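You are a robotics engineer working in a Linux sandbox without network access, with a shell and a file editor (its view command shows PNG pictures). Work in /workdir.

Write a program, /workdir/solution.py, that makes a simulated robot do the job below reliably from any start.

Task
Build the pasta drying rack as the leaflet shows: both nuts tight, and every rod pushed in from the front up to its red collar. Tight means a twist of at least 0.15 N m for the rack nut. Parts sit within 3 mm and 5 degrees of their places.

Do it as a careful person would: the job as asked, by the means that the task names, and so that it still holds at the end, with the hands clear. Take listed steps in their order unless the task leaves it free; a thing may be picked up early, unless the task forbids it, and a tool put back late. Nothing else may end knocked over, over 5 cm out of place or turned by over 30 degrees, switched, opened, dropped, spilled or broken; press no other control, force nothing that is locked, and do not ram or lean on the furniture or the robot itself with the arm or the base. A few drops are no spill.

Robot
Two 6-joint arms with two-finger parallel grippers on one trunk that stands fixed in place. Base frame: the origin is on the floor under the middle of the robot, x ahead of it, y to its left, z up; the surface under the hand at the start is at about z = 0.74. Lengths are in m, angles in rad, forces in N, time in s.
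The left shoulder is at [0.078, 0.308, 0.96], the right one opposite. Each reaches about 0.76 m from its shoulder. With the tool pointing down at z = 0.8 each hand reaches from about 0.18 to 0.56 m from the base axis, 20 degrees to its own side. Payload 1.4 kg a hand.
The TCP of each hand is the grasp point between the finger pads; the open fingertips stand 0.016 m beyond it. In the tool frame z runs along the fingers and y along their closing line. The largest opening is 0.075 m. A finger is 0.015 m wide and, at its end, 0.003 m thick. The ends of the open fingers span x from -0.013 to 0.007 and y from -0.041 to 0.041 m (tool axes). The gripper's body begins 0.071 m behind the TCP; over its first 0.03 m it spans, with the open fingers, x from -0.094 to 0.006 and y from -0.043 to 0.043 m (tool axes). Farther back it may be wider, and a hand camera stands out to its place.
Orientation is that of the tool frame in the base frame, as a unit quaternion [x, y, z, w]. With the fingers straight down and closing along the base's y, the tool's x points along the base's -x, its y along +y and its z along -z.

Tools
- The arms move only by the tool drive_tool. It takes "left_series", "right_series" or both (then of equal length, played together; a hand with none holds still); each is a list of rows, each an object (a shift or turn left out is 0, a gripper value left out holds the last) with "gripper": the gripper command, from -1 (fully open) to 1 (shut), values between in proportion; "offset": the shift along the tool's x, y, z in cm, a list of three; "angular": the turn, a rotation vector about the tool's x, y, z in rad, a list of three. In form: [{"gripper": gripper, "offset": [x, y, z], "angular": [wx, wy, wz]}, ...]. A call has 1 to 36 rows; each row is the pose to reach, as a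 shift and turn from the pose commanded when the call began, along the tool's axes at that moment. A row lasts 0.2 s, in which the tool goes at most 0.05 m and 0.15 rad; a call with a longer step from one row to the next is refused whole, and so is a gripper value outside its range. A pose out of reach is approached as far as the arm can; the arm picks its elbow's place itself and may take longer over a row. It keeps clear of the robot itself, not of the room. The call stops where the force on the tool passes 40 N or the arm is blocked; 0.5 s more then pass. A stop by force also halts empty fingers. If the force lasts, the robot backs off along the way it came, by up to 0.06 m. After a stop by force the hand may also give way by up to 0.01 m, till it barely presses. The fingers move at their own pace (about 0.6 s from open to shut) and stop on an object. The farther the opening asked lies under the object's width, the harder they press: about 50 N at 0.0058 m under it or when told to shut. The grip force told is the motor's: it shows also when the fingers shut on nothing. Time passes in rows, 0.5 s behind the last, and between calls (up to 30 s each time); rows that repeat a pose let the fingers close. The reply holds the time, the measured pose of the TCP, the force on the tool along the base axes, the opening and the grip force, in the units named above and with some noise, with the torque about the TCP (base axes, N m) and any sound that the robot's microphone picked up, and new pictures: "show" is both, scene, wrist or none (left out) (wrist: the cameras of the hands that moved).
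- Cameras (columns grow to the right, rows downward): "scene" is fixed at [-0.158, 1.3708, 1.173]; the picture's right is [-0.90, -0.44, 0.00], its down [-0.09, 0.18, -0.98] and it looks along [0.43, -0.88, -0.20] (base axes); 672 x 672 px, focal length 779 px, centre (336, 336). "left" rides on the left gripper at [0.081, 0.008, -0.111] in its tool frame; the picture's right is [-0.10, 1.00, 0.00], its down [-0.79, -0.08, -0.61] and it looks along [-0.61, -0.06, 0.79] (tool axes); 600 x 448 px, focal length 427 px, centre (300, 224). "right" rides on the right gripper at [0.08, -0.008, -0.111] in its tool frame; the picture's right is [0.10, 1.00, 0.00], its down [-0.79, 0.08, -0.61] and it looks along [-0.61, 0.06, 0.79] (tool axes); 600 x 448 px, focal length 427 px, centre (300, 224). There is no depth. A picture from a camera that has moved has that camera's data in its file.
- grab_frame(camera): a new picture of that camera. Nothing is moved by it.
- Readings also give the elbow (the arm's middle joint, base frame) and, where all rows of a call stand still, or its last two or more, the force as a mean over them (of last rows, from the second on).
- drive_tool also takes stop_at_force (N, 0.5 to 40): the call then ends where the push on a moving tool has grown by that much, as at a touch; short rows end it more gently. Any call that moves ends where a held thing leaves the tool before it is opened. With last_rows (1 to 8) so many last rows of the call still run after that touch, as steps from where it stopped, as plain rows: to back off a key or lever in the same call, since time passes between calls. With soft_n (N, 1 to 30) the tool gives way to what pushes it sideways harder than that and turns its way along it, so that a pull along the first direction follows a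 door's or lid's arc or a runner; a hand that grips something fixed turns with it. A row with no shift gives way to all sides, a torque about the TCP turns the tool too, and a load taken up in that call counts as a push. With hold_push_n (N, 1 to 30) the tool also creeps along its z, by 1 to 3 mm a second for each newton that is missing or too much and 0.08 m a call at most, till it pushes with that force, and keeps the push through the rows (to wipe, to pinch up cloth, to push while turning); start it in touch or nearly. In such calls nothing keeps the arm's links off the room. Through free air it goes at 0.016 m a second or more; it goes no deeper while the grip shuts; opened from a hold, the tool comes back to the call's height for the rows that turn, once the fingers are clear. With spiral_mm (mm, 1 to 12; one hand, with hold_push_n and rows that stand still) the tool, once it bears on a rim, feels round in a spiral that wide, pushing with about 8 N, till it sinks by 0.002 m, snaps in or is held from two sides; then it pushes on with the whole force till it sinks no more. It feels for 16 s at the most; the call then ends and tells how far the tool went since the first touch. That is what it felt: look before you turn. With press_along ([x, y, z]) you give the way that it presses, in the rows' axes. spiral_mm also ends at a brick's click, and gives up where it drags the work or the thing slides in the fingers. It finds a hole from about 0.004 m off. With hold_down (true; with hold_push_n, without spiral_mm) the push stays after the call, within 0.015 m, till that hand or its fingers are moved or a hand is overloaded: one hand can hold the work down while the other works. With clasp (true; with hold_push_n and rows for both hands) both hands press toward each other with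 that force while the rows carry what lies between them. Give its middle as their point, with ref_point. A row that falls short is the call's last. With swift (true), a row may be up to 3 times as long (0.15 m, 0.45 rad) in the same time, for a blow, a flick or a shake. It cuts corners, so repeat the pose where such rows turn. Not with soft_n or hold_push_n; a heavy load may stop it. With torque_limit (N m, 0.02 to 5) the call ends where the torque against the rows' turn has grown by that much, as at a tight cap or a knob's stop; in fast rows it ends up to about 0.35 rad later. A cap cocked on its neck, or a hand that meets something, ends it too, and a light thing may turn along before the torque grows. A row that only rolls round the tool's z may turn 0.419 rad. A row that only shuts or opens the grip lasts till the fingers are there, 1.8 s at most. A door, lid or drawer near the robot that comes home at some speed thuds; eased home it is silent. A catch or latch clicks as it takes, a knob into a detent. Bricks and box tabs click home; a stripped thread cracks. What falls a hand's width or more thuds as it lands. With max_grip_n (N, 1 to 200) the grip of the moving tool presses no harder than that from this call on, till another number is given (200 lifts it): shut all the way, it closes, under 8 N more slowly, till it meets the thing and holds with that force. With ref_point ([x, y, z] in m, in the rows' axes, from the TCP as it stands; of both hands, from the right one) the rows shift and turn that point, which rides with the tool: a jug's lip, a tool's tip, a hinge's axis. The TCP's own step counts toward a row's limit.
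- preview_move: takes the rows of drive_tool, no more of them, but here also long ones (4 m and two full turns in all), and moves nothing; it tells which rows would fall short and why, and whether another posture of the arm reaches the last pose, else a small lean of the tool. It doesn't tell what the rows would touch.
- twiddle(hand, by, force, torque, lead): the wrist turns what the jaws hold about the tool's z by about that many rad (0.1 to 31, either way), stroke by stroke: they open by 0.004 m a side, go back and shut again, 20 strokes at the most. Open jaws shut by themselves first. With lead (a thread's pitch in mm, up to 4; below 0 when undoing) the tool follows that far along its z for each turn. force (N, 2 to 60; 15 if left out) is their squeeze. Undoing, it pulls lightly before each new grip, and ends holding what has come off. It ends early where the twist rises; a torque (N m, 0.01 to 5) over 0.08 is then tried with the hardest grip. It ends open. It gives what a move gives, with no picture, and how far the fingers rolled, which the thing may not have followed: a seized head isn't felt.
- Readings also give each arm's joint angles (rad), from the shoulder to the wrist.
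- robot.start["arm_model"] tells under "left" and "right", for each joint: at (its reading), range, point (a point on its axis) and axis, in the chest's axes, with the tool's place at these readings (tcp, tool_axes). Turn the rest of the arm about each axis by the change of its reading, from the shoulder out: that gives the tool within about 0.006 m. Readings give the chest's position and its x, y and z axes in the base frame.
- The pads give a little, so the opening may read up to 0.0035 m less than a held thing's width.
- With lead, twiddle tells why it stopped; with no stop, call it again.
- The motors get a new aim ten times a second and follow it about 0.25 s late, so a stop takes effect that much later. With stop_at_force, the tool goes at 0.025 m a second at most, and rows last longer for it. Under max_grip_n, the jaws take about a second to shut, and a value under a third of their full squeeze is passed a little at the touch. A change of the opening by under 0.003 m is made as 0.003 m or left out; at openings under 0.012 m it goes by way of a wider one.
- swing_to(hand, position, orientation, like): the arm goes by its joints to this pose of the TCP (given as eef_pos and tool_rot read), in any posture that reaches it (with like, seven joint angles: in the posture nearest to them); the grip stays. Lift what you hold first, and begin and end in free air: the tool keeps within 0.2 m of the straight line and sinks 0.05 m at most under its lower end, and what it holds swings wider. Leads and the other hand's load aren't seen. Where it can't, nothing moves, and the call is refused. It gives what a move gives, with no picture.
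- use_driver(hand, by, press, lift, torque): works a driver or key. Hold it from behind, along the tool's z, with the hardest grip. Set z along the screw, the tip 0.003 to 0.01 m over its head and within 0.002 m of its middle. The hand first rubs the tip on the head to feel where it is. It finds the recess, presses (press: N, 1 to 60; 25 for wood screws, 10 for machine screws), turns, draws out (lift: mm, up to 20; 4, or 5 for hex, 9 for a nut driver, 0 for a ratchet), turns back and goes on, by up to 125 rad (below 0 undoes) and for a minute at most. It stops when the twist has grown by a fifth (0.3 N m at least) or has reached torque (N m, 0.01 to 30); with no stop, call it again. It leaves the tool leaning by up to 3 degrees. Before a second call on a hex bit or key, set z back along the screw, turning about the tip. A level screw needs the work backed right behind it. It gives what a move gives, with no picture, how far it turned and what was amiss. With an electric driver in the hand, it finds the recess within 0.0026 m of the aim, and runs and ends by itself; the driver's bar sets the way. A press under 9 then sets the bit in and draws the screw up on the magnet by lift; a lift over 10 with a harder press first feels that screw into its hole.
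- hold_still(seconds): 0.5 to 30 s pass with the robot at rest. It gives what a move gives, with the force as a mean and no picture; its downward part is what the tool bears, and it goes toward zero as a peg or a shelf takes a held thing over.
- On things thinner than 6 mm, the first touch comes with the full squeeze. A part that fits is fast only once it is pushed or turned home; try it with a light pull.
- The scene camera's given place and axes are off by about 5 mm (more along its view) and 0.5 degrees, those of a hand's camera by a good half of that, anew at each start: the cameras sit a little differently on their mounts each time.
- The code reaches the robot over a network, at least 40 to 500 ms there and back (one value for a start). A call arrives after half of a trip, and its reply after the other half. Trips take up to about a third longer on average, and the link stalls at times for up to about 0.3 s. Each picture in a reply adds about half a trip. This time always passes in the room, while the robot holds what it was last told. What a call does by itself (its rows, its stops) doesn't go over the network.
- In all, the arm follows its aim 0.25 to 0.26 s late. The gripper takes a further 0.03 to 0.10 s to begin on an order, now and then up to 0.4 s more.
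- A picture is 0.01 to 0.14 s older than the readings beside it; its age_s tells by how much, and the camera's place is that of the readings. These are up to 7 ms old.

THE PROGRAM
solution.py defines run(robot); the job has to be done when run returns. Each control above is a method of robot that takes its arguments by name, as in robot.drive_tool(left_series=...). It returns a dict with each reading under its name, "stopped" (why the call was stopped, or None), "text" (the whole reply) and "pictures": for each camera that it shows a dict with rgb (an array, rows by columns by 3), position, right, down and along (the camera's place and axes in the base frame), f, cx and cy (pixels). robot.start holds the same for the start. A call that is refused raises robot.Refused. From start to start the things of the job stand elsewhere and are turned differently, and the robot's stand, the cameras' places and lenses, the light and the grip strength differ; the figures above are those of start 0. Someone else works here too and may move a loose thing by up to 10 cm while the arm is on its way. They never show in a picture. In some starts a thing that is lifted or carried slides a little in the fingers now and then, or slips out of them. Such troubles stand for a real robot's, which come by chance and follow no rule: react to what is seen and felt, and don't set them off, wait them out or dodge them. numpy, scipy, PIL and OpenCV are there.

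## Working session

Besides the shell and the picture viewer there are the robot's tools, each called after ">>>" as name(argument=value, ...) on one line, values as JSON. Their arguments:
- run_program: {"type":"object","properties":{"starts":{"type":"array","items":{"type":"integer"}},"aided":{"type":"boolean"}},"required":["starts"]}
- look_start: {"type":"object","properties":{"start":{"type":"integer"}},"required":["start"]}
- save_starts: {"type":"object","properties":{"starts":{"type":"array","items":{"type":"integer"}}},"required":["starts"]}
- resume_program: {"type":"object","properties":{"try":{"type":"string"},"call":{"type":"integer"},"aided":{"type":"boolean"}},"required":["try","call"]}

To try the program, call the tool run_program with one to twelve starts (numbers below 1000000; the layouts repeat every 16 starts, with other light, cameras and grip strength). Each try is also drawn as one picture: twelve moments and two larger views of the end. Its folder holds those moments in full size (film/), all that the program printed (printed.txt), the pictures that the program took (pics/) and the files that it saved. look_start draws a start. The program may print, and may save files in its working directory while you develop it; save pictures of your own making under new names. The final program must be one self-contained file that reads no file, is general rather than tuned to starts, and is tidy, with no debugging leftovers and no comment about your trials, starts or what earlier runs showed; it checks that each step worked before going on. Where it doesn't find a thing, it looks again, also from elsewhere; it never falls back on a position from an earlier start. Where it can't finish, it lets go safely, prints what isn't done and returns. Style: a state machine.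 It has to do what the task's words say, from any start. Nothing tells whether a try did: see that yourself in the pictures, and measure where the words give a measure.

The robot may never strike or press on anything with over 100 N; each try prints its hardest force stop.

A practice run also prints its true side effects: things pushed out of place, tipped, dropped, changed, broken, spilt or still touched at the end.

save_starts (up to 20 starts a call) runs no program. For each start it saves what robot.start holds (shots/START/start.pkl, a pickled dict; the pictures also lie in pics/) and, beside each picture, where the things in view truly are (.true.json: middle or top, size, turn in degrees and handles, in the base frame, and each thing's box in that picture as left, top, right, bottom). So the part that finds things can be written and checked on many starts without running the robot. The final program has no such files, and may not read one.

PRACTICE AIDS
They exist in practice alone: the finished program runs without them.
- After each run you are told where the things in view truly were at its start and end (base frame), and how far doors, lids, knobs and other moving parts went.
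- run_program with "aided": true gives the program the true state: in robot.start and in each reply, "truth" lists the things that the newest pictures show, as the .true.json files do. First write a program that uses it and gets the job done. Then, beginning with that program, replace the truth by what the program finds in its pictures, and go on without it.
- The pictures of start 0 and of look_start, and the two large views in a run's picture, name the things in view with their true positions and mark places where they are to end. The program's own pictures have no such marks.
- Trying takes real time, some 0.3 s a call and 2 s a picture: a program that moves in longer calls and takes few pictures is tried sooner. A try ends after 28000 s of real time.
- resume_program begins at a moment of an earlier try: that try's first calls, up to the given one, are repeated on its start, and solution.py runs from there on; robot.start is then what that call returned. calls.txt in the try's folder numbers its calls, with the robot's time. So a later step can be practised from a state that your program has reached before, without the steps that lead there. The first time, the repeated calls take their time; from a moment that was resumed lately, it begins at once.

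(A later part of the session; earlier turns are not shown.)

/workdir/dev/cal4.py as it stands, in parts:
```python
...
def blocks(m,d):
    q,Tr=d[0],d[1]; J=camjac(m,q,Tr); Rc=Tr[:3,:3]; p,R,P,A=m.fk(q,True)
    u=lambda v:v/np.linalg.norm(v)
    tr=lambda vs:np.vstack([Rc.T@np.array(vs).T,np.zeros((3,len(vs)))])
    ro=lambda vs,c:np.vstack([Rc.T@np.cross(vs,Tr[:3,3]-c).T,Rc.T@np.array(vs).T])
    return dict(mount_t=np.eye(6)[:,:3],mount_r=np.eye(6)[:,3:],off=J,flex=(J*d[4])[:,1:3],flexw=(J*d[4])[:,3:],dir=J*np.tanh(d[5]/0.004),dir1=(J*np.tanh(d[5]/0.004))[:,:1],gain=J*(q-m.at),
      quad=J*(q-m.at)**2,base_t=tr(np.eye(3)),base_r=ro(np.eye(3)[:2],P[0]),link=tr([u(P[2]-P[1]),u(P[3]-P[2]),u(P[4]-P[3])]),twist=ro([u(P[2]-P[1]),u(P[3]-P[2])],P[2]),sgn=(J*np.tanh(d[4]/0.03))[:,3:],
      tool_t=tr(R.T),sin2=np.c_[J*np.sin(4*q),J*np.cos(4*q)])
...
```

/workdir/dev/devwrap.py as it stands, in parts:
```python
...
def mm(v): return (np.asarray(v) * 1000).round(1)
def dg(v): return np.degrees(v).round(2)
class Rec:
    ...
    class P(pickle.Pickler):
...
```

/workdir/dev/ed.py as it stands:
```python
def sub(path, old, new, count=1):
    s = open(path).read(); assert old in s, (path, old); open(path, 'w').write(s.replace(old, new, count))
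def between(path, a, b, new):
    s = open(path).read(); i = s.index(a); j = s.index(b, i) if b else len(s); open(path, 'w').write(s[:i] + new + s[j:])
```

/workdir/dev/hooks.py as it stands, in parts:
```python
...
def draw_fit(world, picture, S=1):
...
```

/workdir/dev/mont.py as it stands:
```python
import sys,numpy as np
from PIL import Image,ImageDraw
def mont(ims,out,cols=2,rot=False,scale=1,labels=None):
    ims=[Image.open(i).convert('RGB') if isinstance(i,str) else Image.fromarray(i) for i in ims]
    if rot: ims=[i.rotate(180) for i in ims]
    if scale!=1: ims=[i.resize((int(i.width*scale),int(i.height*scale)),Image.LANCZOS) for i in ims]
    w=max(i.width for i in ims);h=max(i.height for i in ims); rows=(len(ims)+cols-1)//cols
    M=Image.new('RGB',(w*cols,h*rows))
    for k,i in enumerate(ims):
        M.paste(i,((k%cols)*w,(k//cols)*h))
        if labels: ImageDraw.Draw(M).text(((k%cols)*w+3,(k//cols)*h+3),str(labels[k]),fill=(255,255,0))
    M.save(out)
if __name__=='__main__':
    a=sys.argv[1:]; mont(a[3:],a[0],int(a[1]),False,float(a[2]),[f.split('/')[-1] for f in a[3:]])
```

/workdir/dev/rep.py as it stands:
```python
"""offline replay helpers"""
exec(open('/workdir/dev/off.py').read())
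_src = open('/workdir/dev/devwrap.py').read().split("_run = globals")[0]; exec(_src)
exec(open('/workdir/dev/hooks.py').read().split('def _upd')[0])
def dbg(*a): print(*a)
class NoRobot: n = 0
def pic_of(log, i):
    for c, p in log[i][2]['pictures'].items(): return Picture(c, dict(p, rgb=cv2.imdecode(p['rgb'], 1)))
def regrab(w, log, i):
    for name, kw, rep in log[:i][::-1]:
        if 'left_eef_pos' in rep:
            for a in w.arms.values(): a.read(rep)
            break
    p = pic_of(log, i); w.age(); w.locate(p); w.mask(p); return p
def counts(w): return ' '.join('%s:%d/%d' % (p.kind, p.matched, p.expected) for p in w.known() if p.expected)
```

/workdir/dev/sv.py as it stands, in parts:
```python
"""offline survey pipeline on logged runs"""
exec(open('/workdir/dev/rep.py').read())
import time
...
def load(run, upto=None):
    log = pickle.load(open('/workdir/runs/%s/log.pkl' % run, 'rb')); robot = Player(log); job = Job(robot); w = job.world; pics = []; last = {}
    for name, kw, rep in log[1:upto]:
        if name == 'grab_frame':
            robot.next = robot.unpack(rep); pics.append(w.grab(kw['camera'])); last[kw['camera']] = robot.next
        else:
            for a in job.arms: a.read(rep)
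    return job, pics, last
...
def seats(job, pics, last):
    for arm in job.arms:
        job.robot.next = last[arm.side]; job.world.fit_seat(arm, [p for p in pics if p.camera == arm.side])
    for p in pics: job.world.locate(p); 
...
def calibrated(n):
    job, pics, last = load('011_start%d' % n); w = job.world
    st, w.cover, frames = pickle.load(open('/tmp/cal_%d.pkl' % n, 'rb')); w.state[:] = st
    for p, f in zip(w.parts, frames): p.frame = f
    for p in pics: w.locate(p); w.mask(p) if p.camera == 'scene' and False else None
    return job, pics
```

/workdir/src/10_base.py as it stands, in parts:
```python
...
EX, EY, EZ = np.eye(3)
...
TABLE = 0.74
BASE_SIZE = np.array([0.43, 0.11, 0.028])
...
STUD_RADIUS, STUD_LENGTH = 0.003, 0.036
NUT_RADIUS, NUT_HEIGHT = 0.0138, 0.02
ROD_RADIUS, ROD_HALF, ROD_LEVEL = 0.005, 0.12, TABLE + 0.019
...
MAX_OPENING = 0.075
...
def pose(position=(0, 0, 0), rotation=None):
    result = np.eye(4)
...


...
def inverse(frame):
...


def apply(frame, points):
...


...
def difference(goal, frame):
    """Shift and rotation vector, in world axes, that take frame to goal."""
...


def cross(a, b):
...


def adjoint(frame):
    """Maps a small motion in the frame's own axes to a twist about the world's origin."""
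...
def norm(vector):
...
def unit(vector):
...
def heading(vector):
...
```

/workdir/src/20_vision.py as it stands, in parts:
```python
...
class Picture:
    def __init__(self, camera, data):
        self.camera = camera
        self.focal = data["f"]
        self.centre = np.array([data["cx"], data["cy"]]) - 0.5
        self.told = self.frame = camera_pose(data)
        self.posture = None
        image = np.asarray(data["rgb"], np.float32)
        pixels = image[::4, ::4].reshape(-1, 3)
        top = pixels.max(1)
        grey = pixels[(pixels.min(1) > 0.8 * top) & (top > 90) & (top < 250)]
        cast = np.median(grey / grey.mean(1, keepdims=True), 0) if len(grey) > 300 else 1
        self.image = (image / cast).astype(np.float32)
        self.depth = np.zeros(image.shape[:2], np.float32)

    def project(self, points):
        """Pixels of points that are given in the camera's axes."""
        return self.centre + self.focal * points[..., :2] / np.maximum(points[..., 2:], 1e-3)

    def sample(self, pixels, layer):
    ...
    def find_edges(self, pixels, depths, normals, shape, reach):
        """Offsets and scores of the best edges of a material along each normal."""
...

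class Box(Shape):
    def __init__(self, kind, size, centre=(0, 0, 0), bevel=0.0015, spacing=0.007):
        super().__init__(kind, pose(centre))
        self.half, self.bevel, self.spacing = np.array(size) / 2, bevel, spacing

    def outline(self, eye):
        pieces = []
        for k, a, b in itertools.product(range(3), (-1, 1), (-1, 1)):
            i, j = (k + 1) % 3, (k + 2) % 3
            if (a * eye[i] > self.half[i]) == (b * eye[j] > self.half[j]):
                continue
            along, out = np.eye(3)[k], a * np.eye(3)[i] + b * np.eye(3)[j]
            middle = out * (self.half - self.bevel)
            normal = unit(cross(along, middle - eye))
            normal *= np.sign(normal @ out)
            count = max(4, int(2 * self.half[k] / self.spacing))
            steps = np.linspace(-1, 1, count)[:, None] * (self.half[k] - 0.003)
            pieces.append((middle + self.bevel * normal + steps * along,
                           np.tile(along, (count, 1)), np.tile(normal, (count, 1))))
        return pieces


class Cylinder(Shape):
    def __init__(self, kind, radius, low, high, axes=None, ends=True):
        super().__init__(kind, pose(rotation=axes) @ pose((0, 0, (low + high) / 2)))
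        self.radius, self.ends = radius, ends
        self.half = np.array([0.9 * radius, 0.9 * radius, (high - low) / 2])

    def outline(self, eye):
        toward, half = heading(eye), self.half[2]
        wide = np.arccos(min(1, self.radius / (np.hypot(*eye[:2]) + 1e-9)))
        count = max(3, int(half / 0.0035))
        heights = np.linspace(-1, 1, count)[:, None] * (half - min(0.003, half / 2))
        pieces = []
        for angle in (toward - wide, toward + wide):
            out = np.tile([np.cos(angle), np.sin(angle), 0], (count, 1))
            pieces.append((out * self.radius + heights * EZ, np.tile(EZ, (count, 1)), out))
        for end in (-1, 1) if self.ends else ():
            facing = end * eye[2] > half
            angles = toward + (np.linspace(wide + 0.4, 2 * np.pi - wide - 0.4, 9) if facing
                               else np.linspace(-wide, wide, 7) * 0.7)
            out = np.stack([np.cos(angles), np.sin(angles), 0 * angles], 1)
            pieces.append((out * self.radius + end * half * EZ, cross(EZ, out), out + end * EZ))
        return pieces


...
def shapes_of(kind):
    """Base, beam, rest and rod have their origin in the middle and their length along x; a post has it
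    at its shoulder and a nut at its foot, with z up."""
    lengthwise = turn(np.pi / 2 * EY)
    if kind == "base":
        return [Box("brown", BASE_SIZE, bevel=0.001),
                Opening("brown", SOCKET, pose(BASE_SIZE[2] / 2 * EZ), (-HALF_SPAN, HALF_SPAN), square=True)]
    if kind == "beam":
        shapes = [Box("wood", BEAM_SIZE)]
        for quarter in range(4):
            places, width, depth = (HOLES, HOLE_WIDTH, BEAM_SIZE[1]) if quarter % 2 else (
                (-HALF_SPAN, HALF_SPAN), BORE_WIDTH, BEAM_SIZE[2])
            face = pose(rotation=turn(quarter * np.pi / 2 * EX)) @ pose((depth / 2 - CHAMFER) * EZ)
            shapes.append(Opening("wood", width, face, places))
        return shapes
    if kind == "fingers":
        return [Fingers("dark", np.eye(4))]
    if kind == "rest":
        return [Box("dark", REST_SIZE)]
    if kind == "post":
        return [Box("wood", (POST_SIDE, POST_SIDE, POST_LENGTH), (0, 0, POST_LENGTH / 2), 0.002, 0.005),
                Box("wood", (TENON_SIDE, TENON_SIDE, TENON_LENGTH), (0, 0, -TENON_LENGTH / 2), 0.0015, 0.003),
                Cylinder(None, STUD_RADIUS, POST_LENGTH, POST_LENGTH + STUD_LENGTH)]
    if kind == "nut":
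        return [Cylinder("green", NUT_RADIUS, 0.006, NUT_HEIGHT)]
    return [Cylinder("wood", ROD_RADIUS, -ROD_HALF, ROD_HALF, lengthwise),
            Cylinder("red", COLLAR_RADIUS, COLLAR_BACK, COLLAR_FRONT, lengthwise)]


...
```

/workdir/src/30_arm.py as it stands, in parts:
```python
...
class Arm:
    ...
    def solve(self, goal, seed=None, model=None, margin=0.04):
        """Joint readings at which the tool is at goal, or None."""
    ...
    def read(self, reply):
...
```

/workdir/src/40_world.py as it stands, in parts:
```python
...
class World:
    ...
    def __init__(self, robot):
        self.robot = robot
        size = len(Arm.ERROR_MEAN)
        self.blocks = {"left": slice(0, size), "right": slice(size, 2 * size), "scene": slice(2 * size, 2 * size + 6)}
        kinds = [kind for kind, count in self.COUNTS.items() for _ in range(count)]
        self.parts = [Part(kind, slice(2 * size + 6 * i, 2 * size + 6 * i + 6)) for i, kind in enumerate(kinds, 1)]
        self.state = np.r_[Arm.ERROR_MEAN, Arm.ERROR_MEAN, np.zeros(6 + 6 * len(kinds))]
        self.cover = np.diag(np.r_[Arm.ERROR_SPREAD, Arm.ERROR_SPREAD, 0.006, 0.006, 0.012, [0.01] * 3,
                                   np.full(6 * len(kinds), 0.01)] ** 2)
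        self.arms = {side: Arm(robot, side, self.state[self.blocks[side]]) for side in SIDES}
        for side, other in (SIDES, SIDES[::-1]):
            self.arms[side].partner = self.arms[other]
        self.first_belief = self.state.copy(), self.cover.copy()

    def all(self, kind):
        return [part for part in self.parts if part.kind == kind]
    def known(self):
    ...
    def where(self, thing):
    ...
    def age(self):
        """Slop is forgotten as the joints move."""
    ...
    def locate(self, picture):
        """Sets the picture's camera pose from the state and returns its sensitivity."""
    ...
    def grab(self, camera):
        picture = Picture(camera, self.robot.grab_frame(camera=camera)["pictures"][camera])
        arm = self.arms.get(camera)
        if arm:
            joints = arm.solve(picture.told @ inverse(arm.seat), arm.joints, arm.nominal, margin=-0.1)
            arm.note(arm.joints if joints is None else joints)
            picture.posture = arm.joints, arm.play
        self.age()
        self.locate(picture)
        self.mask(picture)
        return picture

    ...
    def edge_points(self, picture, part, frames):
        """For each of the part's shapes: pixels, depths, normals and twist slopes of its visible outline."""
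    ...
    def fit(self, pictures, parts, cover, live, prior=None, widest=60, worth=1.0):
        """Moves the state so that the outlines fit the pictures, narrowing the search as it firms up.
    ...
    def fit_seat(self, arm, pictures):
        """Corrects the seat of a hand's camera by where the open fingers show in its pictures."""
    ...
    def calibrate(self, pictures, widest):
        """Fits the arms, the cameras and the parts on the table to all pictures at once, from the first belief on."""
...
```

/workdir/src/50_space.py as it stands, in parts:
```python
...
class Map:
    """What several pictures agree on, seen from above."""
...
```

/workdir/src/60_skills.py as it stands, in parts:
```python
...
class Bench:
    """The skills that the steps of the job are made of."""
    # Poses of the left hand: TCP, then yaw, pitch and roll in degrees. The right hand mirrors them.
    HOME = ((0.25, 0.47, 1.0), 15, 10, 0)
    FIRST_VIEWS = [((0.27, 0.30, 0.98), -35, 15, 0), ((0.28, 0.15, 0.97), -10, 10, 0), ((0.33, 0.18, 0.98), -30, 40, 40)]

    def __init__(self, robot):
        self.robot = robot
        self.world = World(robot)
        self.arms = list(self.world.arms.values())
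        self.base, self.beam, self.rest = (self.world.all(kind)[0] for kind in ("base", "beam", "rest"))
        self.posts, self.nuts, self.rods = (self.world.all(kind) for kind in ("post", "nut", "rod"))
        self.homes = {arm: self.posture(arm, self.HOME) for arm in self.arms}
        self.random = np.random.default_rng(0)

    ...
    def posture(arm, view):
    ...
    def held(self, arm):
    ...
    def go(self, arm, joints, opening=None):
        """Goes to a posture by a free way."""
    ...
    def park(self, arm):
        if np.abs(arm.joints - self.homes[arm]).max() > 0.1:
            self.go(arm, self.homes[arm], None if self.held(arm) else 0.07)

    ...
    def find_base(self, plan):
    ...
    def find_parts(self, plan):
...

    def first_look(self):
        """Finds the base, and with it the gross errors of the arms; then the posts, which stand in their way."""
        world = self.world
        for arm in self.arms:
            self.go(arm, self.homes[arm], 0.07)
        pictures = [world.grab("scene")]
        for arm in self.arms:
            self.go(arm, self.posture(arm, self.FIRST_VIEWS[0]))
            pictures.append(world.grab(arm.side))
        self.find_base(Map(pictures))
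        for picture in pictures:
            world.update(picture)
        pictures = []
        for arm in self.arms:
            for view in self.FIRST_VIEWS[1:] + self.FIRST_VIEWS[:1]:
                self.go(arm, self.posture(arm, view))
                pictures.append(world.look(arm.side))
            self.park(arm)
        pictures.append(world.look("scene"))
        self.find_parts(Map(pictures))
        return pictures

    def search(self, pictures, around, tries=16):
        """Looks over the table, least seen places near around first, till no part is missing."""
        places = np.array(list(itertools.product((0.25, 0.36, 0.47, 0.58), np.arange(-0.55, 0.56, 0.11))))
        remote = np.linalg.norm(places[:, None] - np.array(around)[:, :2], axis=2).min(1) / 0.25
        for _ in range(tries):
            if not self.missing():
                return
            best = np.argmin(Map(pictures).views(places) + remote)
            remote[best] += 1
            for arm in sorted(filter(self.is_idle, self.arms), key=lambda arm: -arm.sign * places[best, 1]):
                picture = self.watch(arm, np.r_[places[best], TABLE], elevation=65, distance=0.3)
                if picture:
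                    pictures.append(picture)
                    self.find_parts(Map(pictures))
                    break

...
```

View /tmp/m.png

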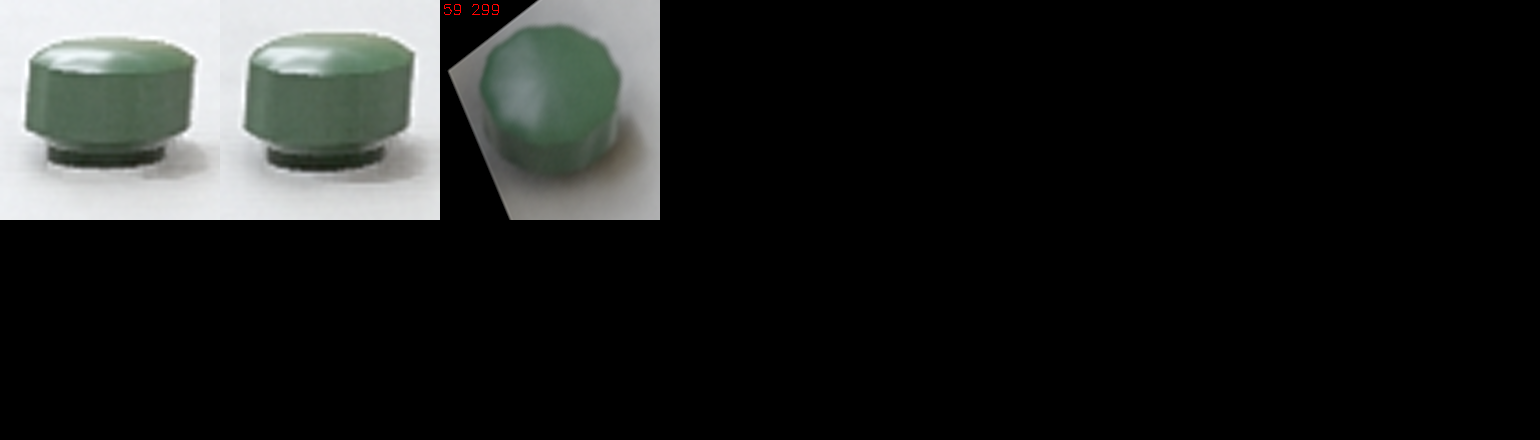

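```bash
cd /workdir; cat > /tmp/e.py <<'E'
exec(open('/workdir/dev/ed.py').read())
f='src/20_vision.py'
between(f, "class Box(Shape):", "class Cylinder(Shape):", '''class Box(Shape):
    """The sides of a glossy box mirror the table, so only the edges of its top count."""

    def __init__(self, kind, size, centre=(0, 0, 0), bevel=0.0015, spacing=0.007, glossy=False):
        super().__init__(kind, pose(centre))
        self.half, self.bevel, self.spacing, self.glossy = np.array(size) / 2, bevel, spacing, glossy

    def outline(self, eye):
        pieces = []
        for k, a, b in itertools.product(range(3), (-1, 1), (-1, 1)):
            i, j = (k + 1) % 3, (k + 2) % 3
            along, out = np.eye(3)[k], a * np.eye(3)[i] + b * np.eye(3)[j]
            middle = out * (self.half - self.bevel)
            facing = (out * eye - self.half)[[i, j]] / norm(eye - middle)
            if facing.min() > 0 or facing.max() < 0.12 or (self.glossy and out[2] <= 0):
                continue
            normal = unit(cross(along, middle - eye))
            normal *= np.sign(normal @ out)
            count = max(4, int(2 * self.half[k] / self.spacing))
            steps = np.linspace(-1, 1, count)[:, None] * (self.half[k] - 0.003)
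            pieces.append((middle + self.bevel * normal + steps * along,
                           np.tile(along, (count, 1)), np.tile(normal, (count, 1))))
        return pieces


''')
sub(f, "axes=None, ends=True):", "axes=None, bevel=0.0):")
sub(f, "self.radius, self.ends = radius, ends", "self.radius, self.bevel = radius, bevel")
sub(f, "for end in (-1, 1) if self.ends else ():", "for end in (-1, 1):")
sub(f, "pieces.append((out * self.radius + end * half * EZ,", "pieces.append((out * (self.radius - self.bevel) + end * half * EZ,")
sub(f, 'Box("brown", BASE_SIZE, bevel=0.001)', 'Box("brown", BASE_SIZE, bevel=0.001, glossy=True)')
sub(f, '[Cylinder("green", NUT_RADIUS, 0.006, NUT_HEIGHT)]', '[Cylinder("green", NUT_RADIUS, 0.0053, 0.017), Cylinder("green", 0.0097, 0, 0.004),\n                Cylinder(None, 0.008, 0.017, NUT_HEIGHT)]')
sub(f, 'ROD_HALF, lengthwise)', 'ROD_HALF, lengthwise, 0.001)')
sub('src/10_base.py', "0.0138, 0.02", "0.0137, 0.02")
f='src/60_skills.py'
between(f, "    FIRST_VIEWS =", "    def __init__(self, robot):", '''    FIRST_VIEWS = [((0.30, 0.45, 0.98), 10, 10, -60), ((0.30, 0.38, 0.93), 10, 15, 0), ((0.27, 0.30, 0.90), -10, 0, 0),
                   ((0.28, 0.28, 0.92), -40, 55, 0), ((0.33, 0.18, 1.0), -30, 40, 40), ((0.30, 0.12, 1.02), -50, 45, -50),
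                   ((0.28, 0.15, 0.97), -10, 10, 0), ((0.27, 0.30, 0.98), -35, 15, 0)]

''')
between(f, "    def first_look(self):", "    def search(", '''    def first_look(self):
        """Finds the base, and with it the gross errors of the arms; then the other parts and the fine ones."""
        world = self.world
        for arm in self.arms:
            self.go(arm, self.homes[arm], MAX_OPENING)
        pictures = [world.grab("scene")]
        for arm in self.arms:
            for view in self.FIRST_VIEWS:
                self.go(arm, self.posture(arm, view))
                pictures.append(world.grab(arm.side))
            self.park(arm)
            world.fit_seat(arm, [picture for picture in pictures if picture.camera == arm.side])
        self.find_base(Map(pictures))
        world.calibrate(pictures, 60)
        for widest in (15, 8):
            self.find_parts(Map(pictures))
            world.calibrate(pictures, widest)
        return pictures

''')
sub(f, "None if self.held(arm) else 0.07)", "None if self.held(arm) else MAX_OPENING)")
E
python3 /tmp/e.py; (python3 dev/sv.py 0 17 19 21 > /tmp/a.txt 2>&1 & python3 dev/sv.py 24 28 14 31 > /tmp/b.txt 2>&1; wait); cat /tmp/a.txt /tmp/b.txt | grep -v "base:" | cut -c1-230; grep -o "nut:[0-9/]*" /tmp/a.txt /tmp/b.txt | cut -d: -f3 | tr '\n' ' '
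```

```text
0 base [93, 92, 100, 0, 93, 96, 88, 100, 0, 100, 89, 100, 100, 98, 35, 100, 0] 7s
0 15      [69, 92, 93, 99, 86, 82, 92, 94, 0, 93, 96, 90, 82, 83, 94, 89, 98] gauge [5.1 1.3] 0.03 resid max 1.2 rms 0.6 26s
0 16      [69, 92, 93, 99, 85, 82, 92, 94, 0, 93, 96, 89, 82, 82, 93, 89, 98] gauge [5.3 1.2] 0.03 resid max 1.1 rms 0.6 31s
17 base [97, 97, 98, 100, 91, 74, 100, 100, 0, 96, 100, 100, 100, 97, 0, 0, 0] 7s
17 16      [77, 91, 97, 82, 70, 73, 96, 97, 96, 93, 95, 95, 92, 84, 92, 93, 92] gauge [ 0.7 -2.1] -0.09 resid max 1.7 rms 1.1 27s
17 16      [77, 91, 97, 83, 70, 73, 95, 97, 96, 93, 95, 95, 92, 85, 92, 93, 92] gauge [ 0.2 -2.2] -0.10 resid max 1.6 rms 1.1 31s
19 base [97, 100, 93, 100, 90, 100, 100, 100, 0, 100, 100, 100, 90, 95, 62, 100, 0] 6s
19 16      [81, 93, 94, 94, 83, 84, 92, 93, 89, 94, 95, 91, 85, 86, 82, 94, 97] gauge [6.2 1.1] 0.12 resid max 1.6 rms 0.8 29s
19 16      [81, 93, 94, 94, 83, 84, 92, 94, 88, 94, 95, 92, 85, 86, 83, 94, 97] gauge [6.6 1.1] 0.13 resid max 1.6 rms 0.8 34s
21 base [92, 97, 96, 0, 90, 90, 100, 100, 0, 95, 100, 0, 100, 81, 100, 0, 0] 6s
21 16      [80, 94, 94, 65, 68, 64, 98, 95, 97, 93, 96, 98, 88, 73, 92, 91, 0] gauge [2.9 1.3] 0.08 resid max 1.1 rms 0.8 24s
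21 16      [80, 94, 94, 64, 68, 63, 98, 95, 96, 93, 96, 98, 89, 73, 92, 91, 0] gauge [3.1 1.5] 0.09 resid max 1.1 rms 0.8 27s
24 base [95, 100, 97, 0, 95, 93, 100, 100, 0, 98, 100, 100, 91, 91, 100, 100, 0] 6s
24 16      [71, 97, 96, 96, 92, 78, 93, 96, 93, 93, 98, 97, 88, 76, 94, 94, 98] gauge [7.9 3.4] 0.19 resid max 1.4 rms 0.9 25s
24 16      [70, 97, 96, 96, 92, 78, 93, 96, 94, 93, 98, 97, 88, 76, 94, 94, 98] gauge [7.8 3.3] 0.19 resid max 1.4 rms 0.9 30s
28 base [92, 92, 95, 100, 91, 94, 100, 100, 0, 88, 100, 0, 97, 88, 100, 0, 0] 5s
28 16      [77, 97, 96, 98, 95, 50, 88, 97, 93, 93, 96, 98, 93, 76, 94, 93, 0] gauge [6.8 0.3] 0.14 resid max 1.4 rms 0.8 23s
28 16      [77, 96, 96, 98, 95, 53, 89, 97, 93, 94, 96, 98, 93, 76, 94, 93, 0] gauge [7.1 0.3] 0.15 resid max 1.4 rms 0.9 28s
14 base [100, 97, 96, 100, 92, 96, 100, 98, 100, 100, 100, 100, 94, 96, 0, 0, 0] 6s
14 16      [87, 93, 89, 94, 88, 72, 96, 91, 94, 94, 93, 95, 80, 84, 95, 92, 0] gauge [12.  -0.5] 0.04 resid max 1.7 rms 1.1 28s
14 16      [87, 93, 89, 94, 88, 72, 96, 91, 94, 93, 93, 95, 80, 84, 95, 92, 0] gauge [11.8  0.1] 0.06 resid max 1.7 rms 1.0 33s
31 base [97, 100, 93, 96, 94, 97, 0, 100, 0, 100, 100, 97, 94, 94, 0, 100, 0] 6s
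31 16      [80, 95, 94, 91, 79, 82, 62, 94, 95, 93, 92, 81, 75, 77, 69, 86, 95] gauge [5.3 1.3] 0.10 resid max 1.8 rms 1.1 26s
31 16      [81, 96, 94, 91, 79, 82, 62, 94, 95, 93, 92, 81, 75, 77, 70, 86, 95] gauge [5.5 1.2] 0.10 resid max 1.8 rms 1.1 31s
57/66 27/35 51/63 40/53 86/106 106/124 65/73 32/33 70/76 49/56 61/66 17/19 145/159 105/122 148/168 122/154 
```

```bash
cd /workdir; python3 dev/mont.py /tmp/m.png 3 0.85 /tmp/sv_28_05.jpg /tmp/sv_21_05.jpg /tmp/sv_21_03.jpg /tmp/sv_31_06.jpg /tmp/sv_31_14.jpg /tmp/sv_17_04.jpg
```

```text
(no output)
```

View /tmp/m.png

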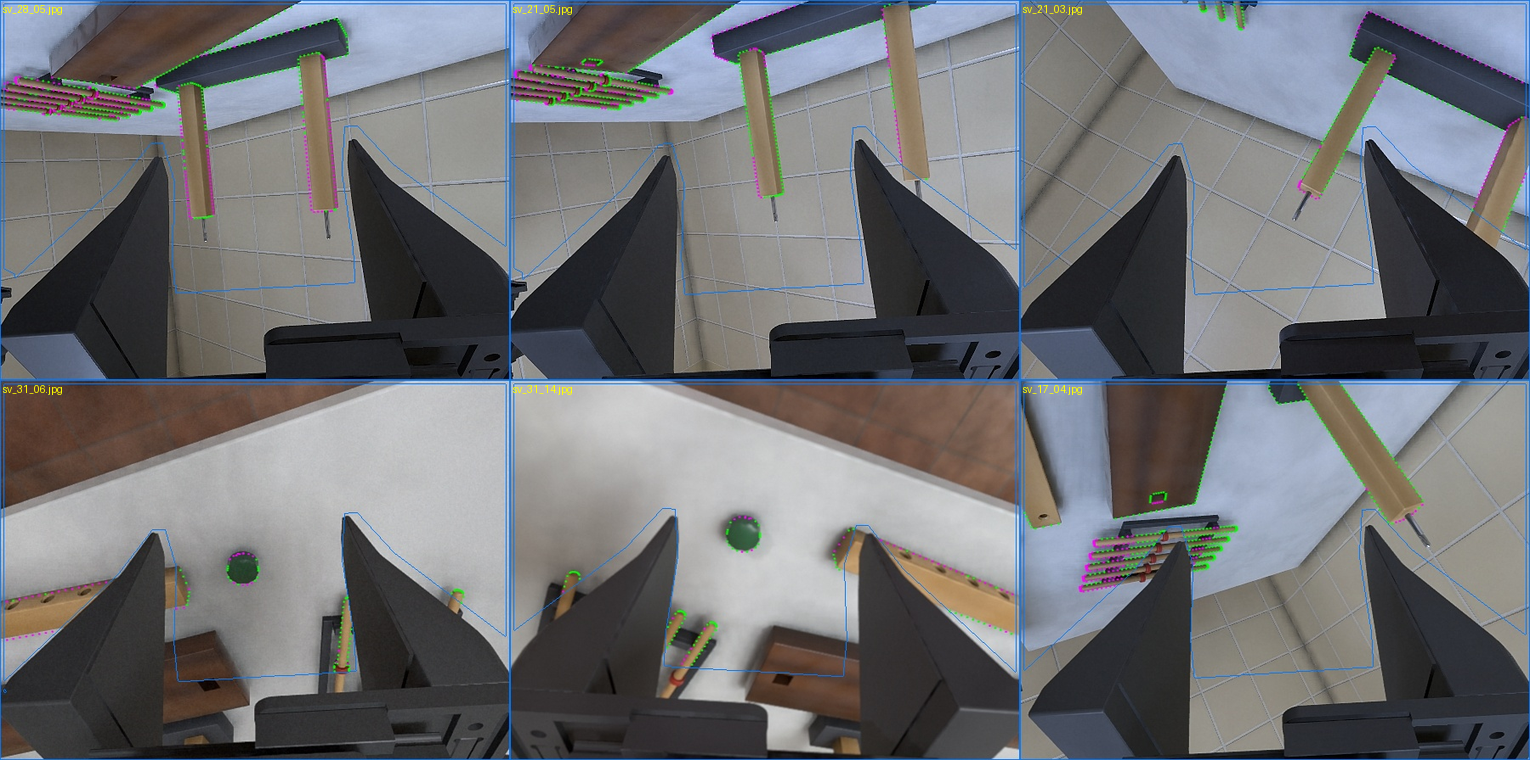

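```bash
cd /workdir; cat > dev/an9.py <<'E'
__name__ = 'x'; exec(open('/workdir/dev/sv.py').read())
out = {}
for n in map(int, sys.argv[1:]):
    job, pics, last = load('011_start%d' % n); w = job.world
    seats(job, pics, last); job.find_base(Map(pics)); w.calibrate(pics, 60)
    for widest in (15, 8): job.find_parts(Map(pics)); w.calibrate(pics, widest)
    pickle.dump((w.state, w.cover, [p.frame for p in w.parts]), open('/tmp/cal_%d.pkl' % n, 'wb'))
    # free camera per picture -> pose and information
    st = w.state.copy(); rows = []; prev = {a.side: job.homes[a] for a in job.arms}
    for p in pics[1:]:
        w.state[:] = st; blk = w.blocks[p.camera]; cov = np.eye(len(st)) * 1e-12; idx = np.arange(blk.stop - 6, blk.stop); cov[idx, idx] = [0.005 ** 2] * 3 + [0.015 ** 2] * 3
        w.locate(p); T0 = p.frame.copy(); c = w.fit([p], w.known(), cov, True, widest=8); w.locate(p)
        m, e = sum(q.matched for q in w.known()), sum(q.expected for q in w.known())
        rows.append(dict(side=p.camera, q=p.posture[0], play=p.posture[1], prev=prev[p.camera], T=p.frame.copy(), T0=T0, cov=c[np.ix_(idx, idx)], m=m, e=e)); prev[p.camera] = p.posture[0]
        d = difference(p.frame, T0); 
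        if n in (28, 21): print(n, p.camera[0], m, e, mm(d), mm(np.sqrt(np.diag(c)[idx])))
    pickle.dump((rows, st), open('/tmp/rows_%d.pkl' % n, 'wb'))
E
(python3 dev/an9.py 0 17 19 21 > /tmp/a.txt 2>&1 & python3 dev/an9.py 24 28 14 31 > /tmp/b.txt 2>&1; wait); cat /tmp/a.txt /tmp/b.txt
```

```text
21 l 380 401 [-0.4 -0.   1.   0.7  1.1  1.5] [0.8 1.4 0.6 2.7 1.5 0.8]
21 l 433 454 [-0.8  0.2  0.2  1.  -1.  -0.4] [0.7 0.7 0.6 1.6 1.5 0.7]
21 l 166 249 [-0.9 -0.2 -0.   2.  -2.3 -0.4] [2.4 3.1 1.3 6.  5.1 2.3]
21 l 401 569 [-1.7 -0.1 -0.2 -1.  -1.4  4.2] [1.1 1.4 0.9 2.2 2.4 1.9]
21 l 363 569 [-2.3 -0.6  0.4  1.3 -1.3  2.3] [1.3 1.2 0.9 2.2 2.4 1.3]
21 l 215 219 [ 0.1  0.4  0.7 -2.7  0.8  0.4] [0.8 0.9 0.5 2.8 2.5 1.7]
21 l 314 329 [-0.5  0.1 -0.1 -0.2 -1.  -0.5] [0.6 0.8 0.5 2.4 1.7 1. ]
21 l 334 347 [-1.6 -0.1 -0.3  1.5 -3.5 -3.1] [1.7 2.  0.7 5.5 4.  3.1]
21 r 583 631 [ 0.4 -0.2  0.8 -0.4  1.9 -0.7] [0.6 0.7 0.4 1.5 1.3 1. ]
21 r 475 491 [ 0.   0.5 -0.4 -1.1 -0.1 -0.9] [0.8 1.1 0.3 2.7 1.9 1.1]
21 r 348 353 [ 0.8  0.3 -0.6 -1.3 -1.   1.1] [1.2 1.4 0.5 2.6 2.2 1.6]
21 r 382 428 [ 0.1  0.2  0.5 -0.9  0.   0.6] [0.7 1.  0.6 1.8 1.3 1.3]
21 r 444 586 [-0.7 -0.2 -0.7  0.8 -1.6 -0.5] [0.9 1.1 1.  1.8 1.5 1.3]
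21 r 347 367 [ 0.6 -0.5  1.1  1.5  2.1  1.8] [0.9 1.2 0.6 3.4 2.7 1.4]
21 r 255 273 [-1.  -0.2  0.5  1.9  1.2 -2.1] [1.2 1.6 1.5 3.4 3.5 3.7]
21 r 0 0 [0. 0. 0. 0. 0. 0.] [ 5.  5.  5. 15. 15. 15.]
28 l 445 458 [-0.3  0.6 -0.1 -0.8  0.1  0.4] [0.6 1.  0.2 2.1 1.1 0.8]
28 l 339 349 [ 0.1  0.8 -0.5 -1.  -0.6 -1.1] [0.7 0.8 0.3 1.8 1.4 0.6]
28 l 345 354 [-0.2 -0.4 -0.8  1.6 -2.1 -0.4] [1.2 1.1 0.5 2.3 2.5 1.1]
28 l 507 533 [-0.9 -0.1  0.5 -0.2  0.3  2.1] [0.8 0.8 0.5 1.4 1.5 1. ]
28 l 469 615 [-0.6  0.1  0.7  2.4 -2.4 -3.3] [1.1 1.1 0.8 2.  1.9 1.2]
28 l 247 256 [-0.4  2.   0.8 -8.4 -0.9 -1.1] [0.6 0.9 0.5 2.9 2.1 1.3]
28 l 430 440 [-0.6  0.6  0.  -0.4 -1.3 -2.4] [0.6 0.8 0.4 2.4 1.4 1. ]
28 l 336 344 [-2.3  1.6  0.1 -1.6 -5.4 -6.3] [1.6 2.1 0.9 5.9 3.9 2.4]
28 r 671 718 [ 0.3 -0.1  0.3 -0.1  1.2 -0.6] [0.5 0.8 0.4 1.7 1.1 0.9]
28 r 520 540 [-0.   0.5 -0.3 -1.2  0.3 -0.7] [0.7 1.1 0.3 2.6 1.6 1. ]
28 r 277 280 [ 0.3  0.8 -0.6 -2.6 -1.9 -0.2] [1.1 1.5 0.7 2.9 2.4 1.6]
28 r 355 384 [ 0.3 -0.1  0.5 -0.3  0.6  0.7] [0.7 1.3 0.7 2.3 1.3 1.2]
28 r 395 514 [-0.1  0.1 -0.9  0.6 -2.3  1.3] [0.9 1.3 1.2 2.1 1.7 1.5]
28 r 408 426 [ 0.7 -0.2  0.4  1.5  1.6  1.5] [0.7 1.1 0.5 3.  2.3 1.4]
28 r 284 305 [-0.3  0.2  0.5 -1.   0.4 -0.7] [1.1 1.5 1.4 3.2 3.2 3.8]
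28 r 0 0 [0. 0. 0. 0. 0. 0.] [ 5.  5.  5. 15. 15. 15.]
```

```bash
cd /workdir; cat > /tmp/t2.py <<'E'
__name__ = 'x'; exec(open('/workdir/dev/sv.py').read())
for n in map(int, sys.argv[1:]):
    job, pics = calibrated(n); w = job.world; frames = {part: w.where(part) for part in w.known()}
    for cam in ('left', 'right', 'scene'):
        A, b, W = [], [], []; P = [p for p in pics if p.camera == cam]
        for i, p in enumerate(P):
            for part in w.known():
                for pixels, depths, normals, shape, sl in w.edge_points(p, part, frames):
                    off, sc = p.find_edges(pixels, depths, normals, shape, 4); u = pixels - p.centre; r2 = (u ** 2).sum(1) / p.focal ** 2; rad = (u * normals).sum(1)
                    J = np.zeros((len(u), 4 + 6 * len(P))); J[:, 0] = rad; J[:, 1] = rad * r2; J[:, 2:4] = normals; J[:, 4 + 6 * i:10 + 6 * i] = sl @ adjoint(p.frame)
                    A.append(J); b.append(off[:, 0]); W.append(sc[:, 0] > 0.3)
        A, b, W = np.vstack(A), np.concatenate(b), np.concatenate(W).astype(float)
        for use in ([0, 0, 0], [1, 0, 0], [1, 1, 0], [1, 1, 1]):
            prior = np.r_[np.array([0.02 * use[0], 0.1 * use[1], 5 * use[2], 5 * use[2]]) + 1e-9, np.tile([0.003] * 3 + [0.01] * 3, len(P))]; x = np.zeros(A.shape[1])
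            for it in range(12):
                wt = W / (1 + ((b - A @ x) / 1.0) ** 2) ** 1; H = (A.T * wt) @ A + np.diag(1 / prior ** 2); x = np.linalg.solve(H, (A.T * wt) @ b)
            r = (b - A @ x)[W > 0]; print(n, cam, P[0].focal, use, x[:4], 'mad %.2f' % np.median(np.abs(r)), 'in %.2f' % (np.abs(r) < 1).mean())
E
python3 /tmp/t2.py 21 28 24 | grep -v "1, 1, 1"
```

```text
21 left 427.2 [0, 0, 0] [-0. -0. -0.  0.] mad 0.17 in 0.90
21 left 427.2 [1, 0, 0] [-0.0026 -0.      0.      0.    ] mad 0.17 in 0.90
21 left 427.2 [1, 1, 0] [-0.0023 -0.0013  0.      0.    ] mad 0.17 in 0.90
21 right 427.2 [0, 0, 0] [-0.  0.  0. -0.] mad 0.18 in 0.93
21 right 427.2 [1, 0, 0] [-0.001  0.     0.    -0.   ] mad 0.18 in 0.93
21 right 427.2 [1, 1, 0] [-0.001   0.0011  0.     -0.    ] mad 0.18 in 0.93
21 scene 560.4 [0, 0, 0] [-0. -0. -0. -0.] mad 0.23 in 0.77
21 scene 560.4 [1, 0, 0] [-0.0008 -0.     -0.      0.    ] mad 0.23 in 0.77
21 scene 560.4 [1, 1, 0] [-0.0001 -0.0416 -0.     -0.    ] mad 0.22 in 0.77
28 left 427.2 [0, 0, 0] [-0. -0. -0. -0.] mad 0.16 in 0.91
28 left 427.2 [1, 0, 0] [-0.0008 -0.     -0.     -0.    ] mad 0.16 in 0.91
28 left 427.2 [1, 1, 0] [-0.0007 -0.0008 -0.     -0.    ] mad 0.16 in 0.91
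28 right 427.2 [0, 0, 0] [-0.  0.  0.  0.] mad 0.20 in 0.93
28 right 427.2 [1, 0, 0] [-0.0011  0.      0.      0.    ] mad 0.20 in 0.93
28 right 427.2 [1, 1, 0] [-0.0013  0.0012  0.      0.    ] mad 0.20 in 0.93
28 scene 543.4 [0, 0, 0] [-0. -0. -0. -0.] mad 0.25 in 0.73
28 scene 543.4 [1, 0, 0] [-0.001 -0.    -0.    -0.   ] mad 0.25 in 0.73
28 scene 543.4 [1, 1, 0] [ 0.0016 -0.0595  0.     -0.    ] mad 0.25 in 0.73
24 left 427.2 [0, 0, 0] [-0. -0. -0.  0.] mad 0.16 in 0.94
24 left 427.2 [1, 0, 0] [-0.001 -0.    -0.     0.   ] mad 0.15 in 0.94
24 left 427.2 [1, 1, 0] [-0.0006 -0.0018 -0.      0.    ] mad 0.15 in 0.94
24 right 427.2 [0, 0, 0] [-0. -0.  0.  0.] mad 0.15 in 0.94
24 right 427.2 [1, 0, 0] [-0.0019 -0.      0.      0.    ] mad 0.15 in 0.94
24 right 427.2 [1, 1, 0] [-0.0017 -0.001   0.      0.    ] mad 0.16 in 0.94
24 scene 751.4 [0, 0, 0] [-0. -0. -0.  0.] mad 0.18 in 0.87
24 scene 751.4 [1, 0, 0] [-0.0016 -0.     -0.     -0.    ] mad 0.18 in 0.87
24 scene 751.4 [1, 1, 0] [ 0.001  -0.0801 -0.     -0.    ] mad 0.17 in 0.86
```

```bash
cd /workdir; cat > /tmp/t2.py <<'E'
__name__ = 'x'; exec(open('/workdir/dev/sv.py').read())
job, pics = calibrated(21); w = job.world; rows, st = pickle.load(open('/tmp/rows_21.pkl', 'rb'))
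T = []
for i in (3, 5, 1, 2):
    p = pics[i]; p.frame = rows[i-1]['T']; im = draw_fit(w, p, 2); T.append(im[:600, 400:1200] if i != 1 else im[250:850, 300:1100])
cv2.imwrite('/tmp/m.png', np.vstack([np.hstack(T[:2]), np.hstack(T[2:])])[..., ::-1])
for p in job.posts + [job.rest]: F = w.where(p); print(F[:3, 3], dg(heading(F[:3, 0])), dg(F[:2, 2]))
E
python3 /tmp/t2.py
```

```text
[0.5377 0.052  0.7666] -107.7 [-0.26  0.03]
[0.5912 0.2246 0.7661] -107.63 [-0.07  0.03]
[0.5644 0.1383 0.7532] -107.17 [0.03 0.05]
```

View /tmp/m.png

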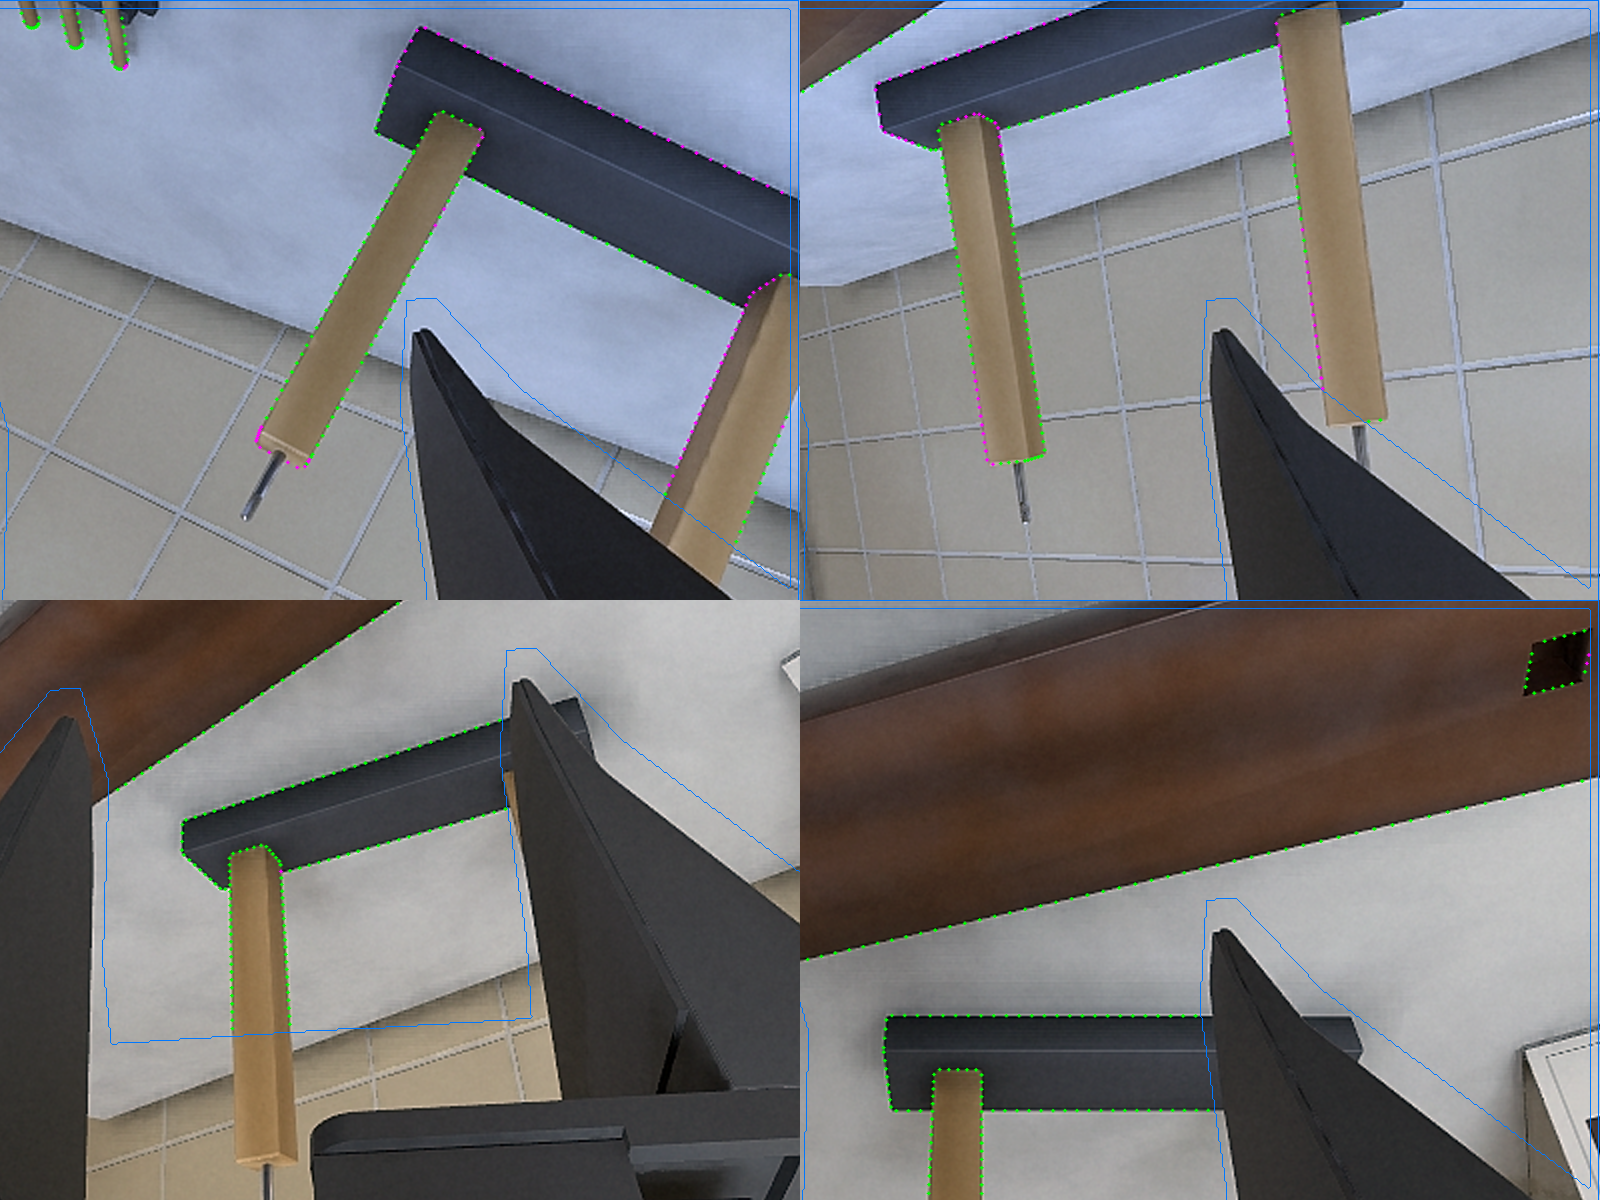

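```bash
cd /workdir; cat > /tmp/e.py <<'E'
exec(open('/workdir/dev/ed.py').read())
f='src/20_vision.py'
sub(f, "def __init__(self, camera, data):", "def __init__(self, camera, data, cast=1.0):")
between(f, '''        image = np.asarray(data["rgb"], np.float32)''', "    def project(", '''        self.image = (np.asarray(data["rgb"]) / cast).astype(np.float32)
        self.depth = np.zeros(self.image.shape[:2], np.float32)

    def colour_cast(self):
        """The tint of the white table top."""
        grid = np.mgrid[0.22:0.6:0.004, -0.5:0.5:0.004, TABLE:TABLE + 1].T[0]
        colours = self.sample(self.project(apply(inverse(self.frame), grid)), self.image).reshape(-1, 3)
        top = colours.max(1)
        grey = colours[(colours.min(1) > 0.75 * top) & (top > 90) & (top < 252)]
        if len(grey) < 100:
            return 1.0
        grey = grey[grey[:, 2] >= np.percentile(grey[:, 2], 60)]
        return np.median(grey / grey.mean(1, keepdims=True), 0)

''')
f='src/40_world.py'
sub(f, '''        self.first_belief = self.state.copy(), self.cover.copy()
''', '''        self.first_belief = self.state.copy(), self.cover.copy()
        self.casts = {camera: Picture(camera, data).colour_cast() for camera, data in robot.start["pictures"].items()}
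''')
sub(f, '''["pictures"][camera])''', '''["pictures"][camera], self.casts[camera])''')
sub('dev/rep.py', "def pic_of(log, i):", "def pic_of(log, i, w=None):")
sub('dev/rep.py', "cv2.imdecode(p['rgb'], 1)))", "cv2.imdecode(p['rgb'], 1)), w.casts[c] if w else 1.0)")
sub('dev/rep.py', "p = pic_of(log, i); w.age();", "p = pic_of(log, i, w); a = w.arms.get(p.camera); p.posture = a and (a.joints, a.play); w.age();")
E
python3 /tmp/e.py; cat > /tmp/t2.py <<'E'
__name__ = 'x'; exec(open('/workdir/dev/sv.py').read())
for n in (21, 28, 0):
    job, pics, last = load('011_start%d' % n); print(n, job.world.casts)
    print(np.array([p.colour_cast() * np.ones(3) for p in pics[1:9]]).T.round(2))
E
python3 /tmp/t2.py; (python3 dev/sv.py 17 21 > /tmp/a.txt 2>&1 & python3 dev/sv.py 28 31 > /tmp/b.txt 2>&1; wait); cat /tmp/a.txt /tmp/b.txt | grep -v "base" | cut -c1-230
```

```text
21 {'scene': array([0.9646, 1.0065, 1.0286], dtype=float32), 'right': array([0.943 , 1.0016, 1.055 ], dtype=float32), 'left': array([0.9108, 1.0187, 1.0704], dtype=float32)}
[[1.   1.   1.01 1.01 1.01 1.   1.   1.  ]
 [1.   1.   1.   1.   1.   1.   1.   1.  ]
 [1.   1.   0.99 0.99 1.   1.   1.   1.  ]]
28 {'scene': array([0.9829, 1.0091, 1.0092], dtype=float32), 'right': array([0.9335, 1.0136, 1.0539], dtype=float32), 'left': array([0.9529, 1.0073, 1.0397], dtype=float32)}
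[[1.   1.   1.01 1.   1.   1.   1.   1.  ]
 [1.   1.   1.   1.   1.   1.   1.   1.  ]
 [1.   1.   0.99 1.   1.   1.01 1.   1.  ]]
0 {'scene': array([0.992 , 1.0126, 0.9954], dtype=float32), 'right': array([0.9915, 1.0102, 0.9983], dtype=float32), 'left': array([0.9963, 1.013 , 0.9909], dtype=float32)}
[[1.   1.   1.   1.   1.   1.   1.   1.  ]
 [1.   1.   1.   1.   1.   1.   1.   1.  ]
 [1.   1.   0.99 1.   1.   1.   1.   1.  ]]
17 16      [77, 91, 97, 98, 92, 78, 94, 96, 96, 93, 95, 95, 92, 88, 92, 93, 92] gauge [ 0.6 -2.2] -0.09 resid max 1.8 rms 1.2 31s
17 16      [77, 91, 97, 98, 92, 78, 95, 96, 95, 93, 95, 95, 92, 88, 92, 93, 92] gauge [ 0.3 -2.2] -0.10 resid max 1.9 rms 1.2 36s
21 16      [80, 94, 94, 99, 92, 76, 97, 95, 97, 93, 96, 98, 92, 90, 92, 91, 0] gauge [2.9 1.3] 0.08 resid max 1.1 rms 0.8 30s
21 16      [80, 94, 94, 99, 92, 76, 97, 95, 97, 93, 96, 98, 91, 90, 92, 91, 0] gauge [3.1 1.5] 0.09 resid max 1.1 rms 0.8 34s
28 16      [77, 94, 96, 98, 95, 76, 85, 97, 94, 93, 96, 98, 93, 83, 94, 92, 0] gauge [6.8 0.3] 0.12 resid max 1.4 rms 0.9 28s
28 16      [76, 95, 96, 98, 95, 76, 85, 97, 95, 93, 96, 98, 93, 83, 94, 92, 0] gauge [7.1 0.3] 0.13 resid max 1.4 rms 0.9 33s
31 16      [80, 96, 94, 91, 79, 82, 62, 94, 95, 93, 92, 81, 75, 77, 68, 86, 95] gauge [5.3 1.3] 0.10 resid max 1.8 rms 1.1 30s
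31 16      [80, 96, 93, 90, 79, 82, 62, 94, 95, 93, 92, 81, 75, 77, 71, 86, 95] gauge [5.5 1.2] 0.10 resid max 1.8 rms 1.1 36s
```

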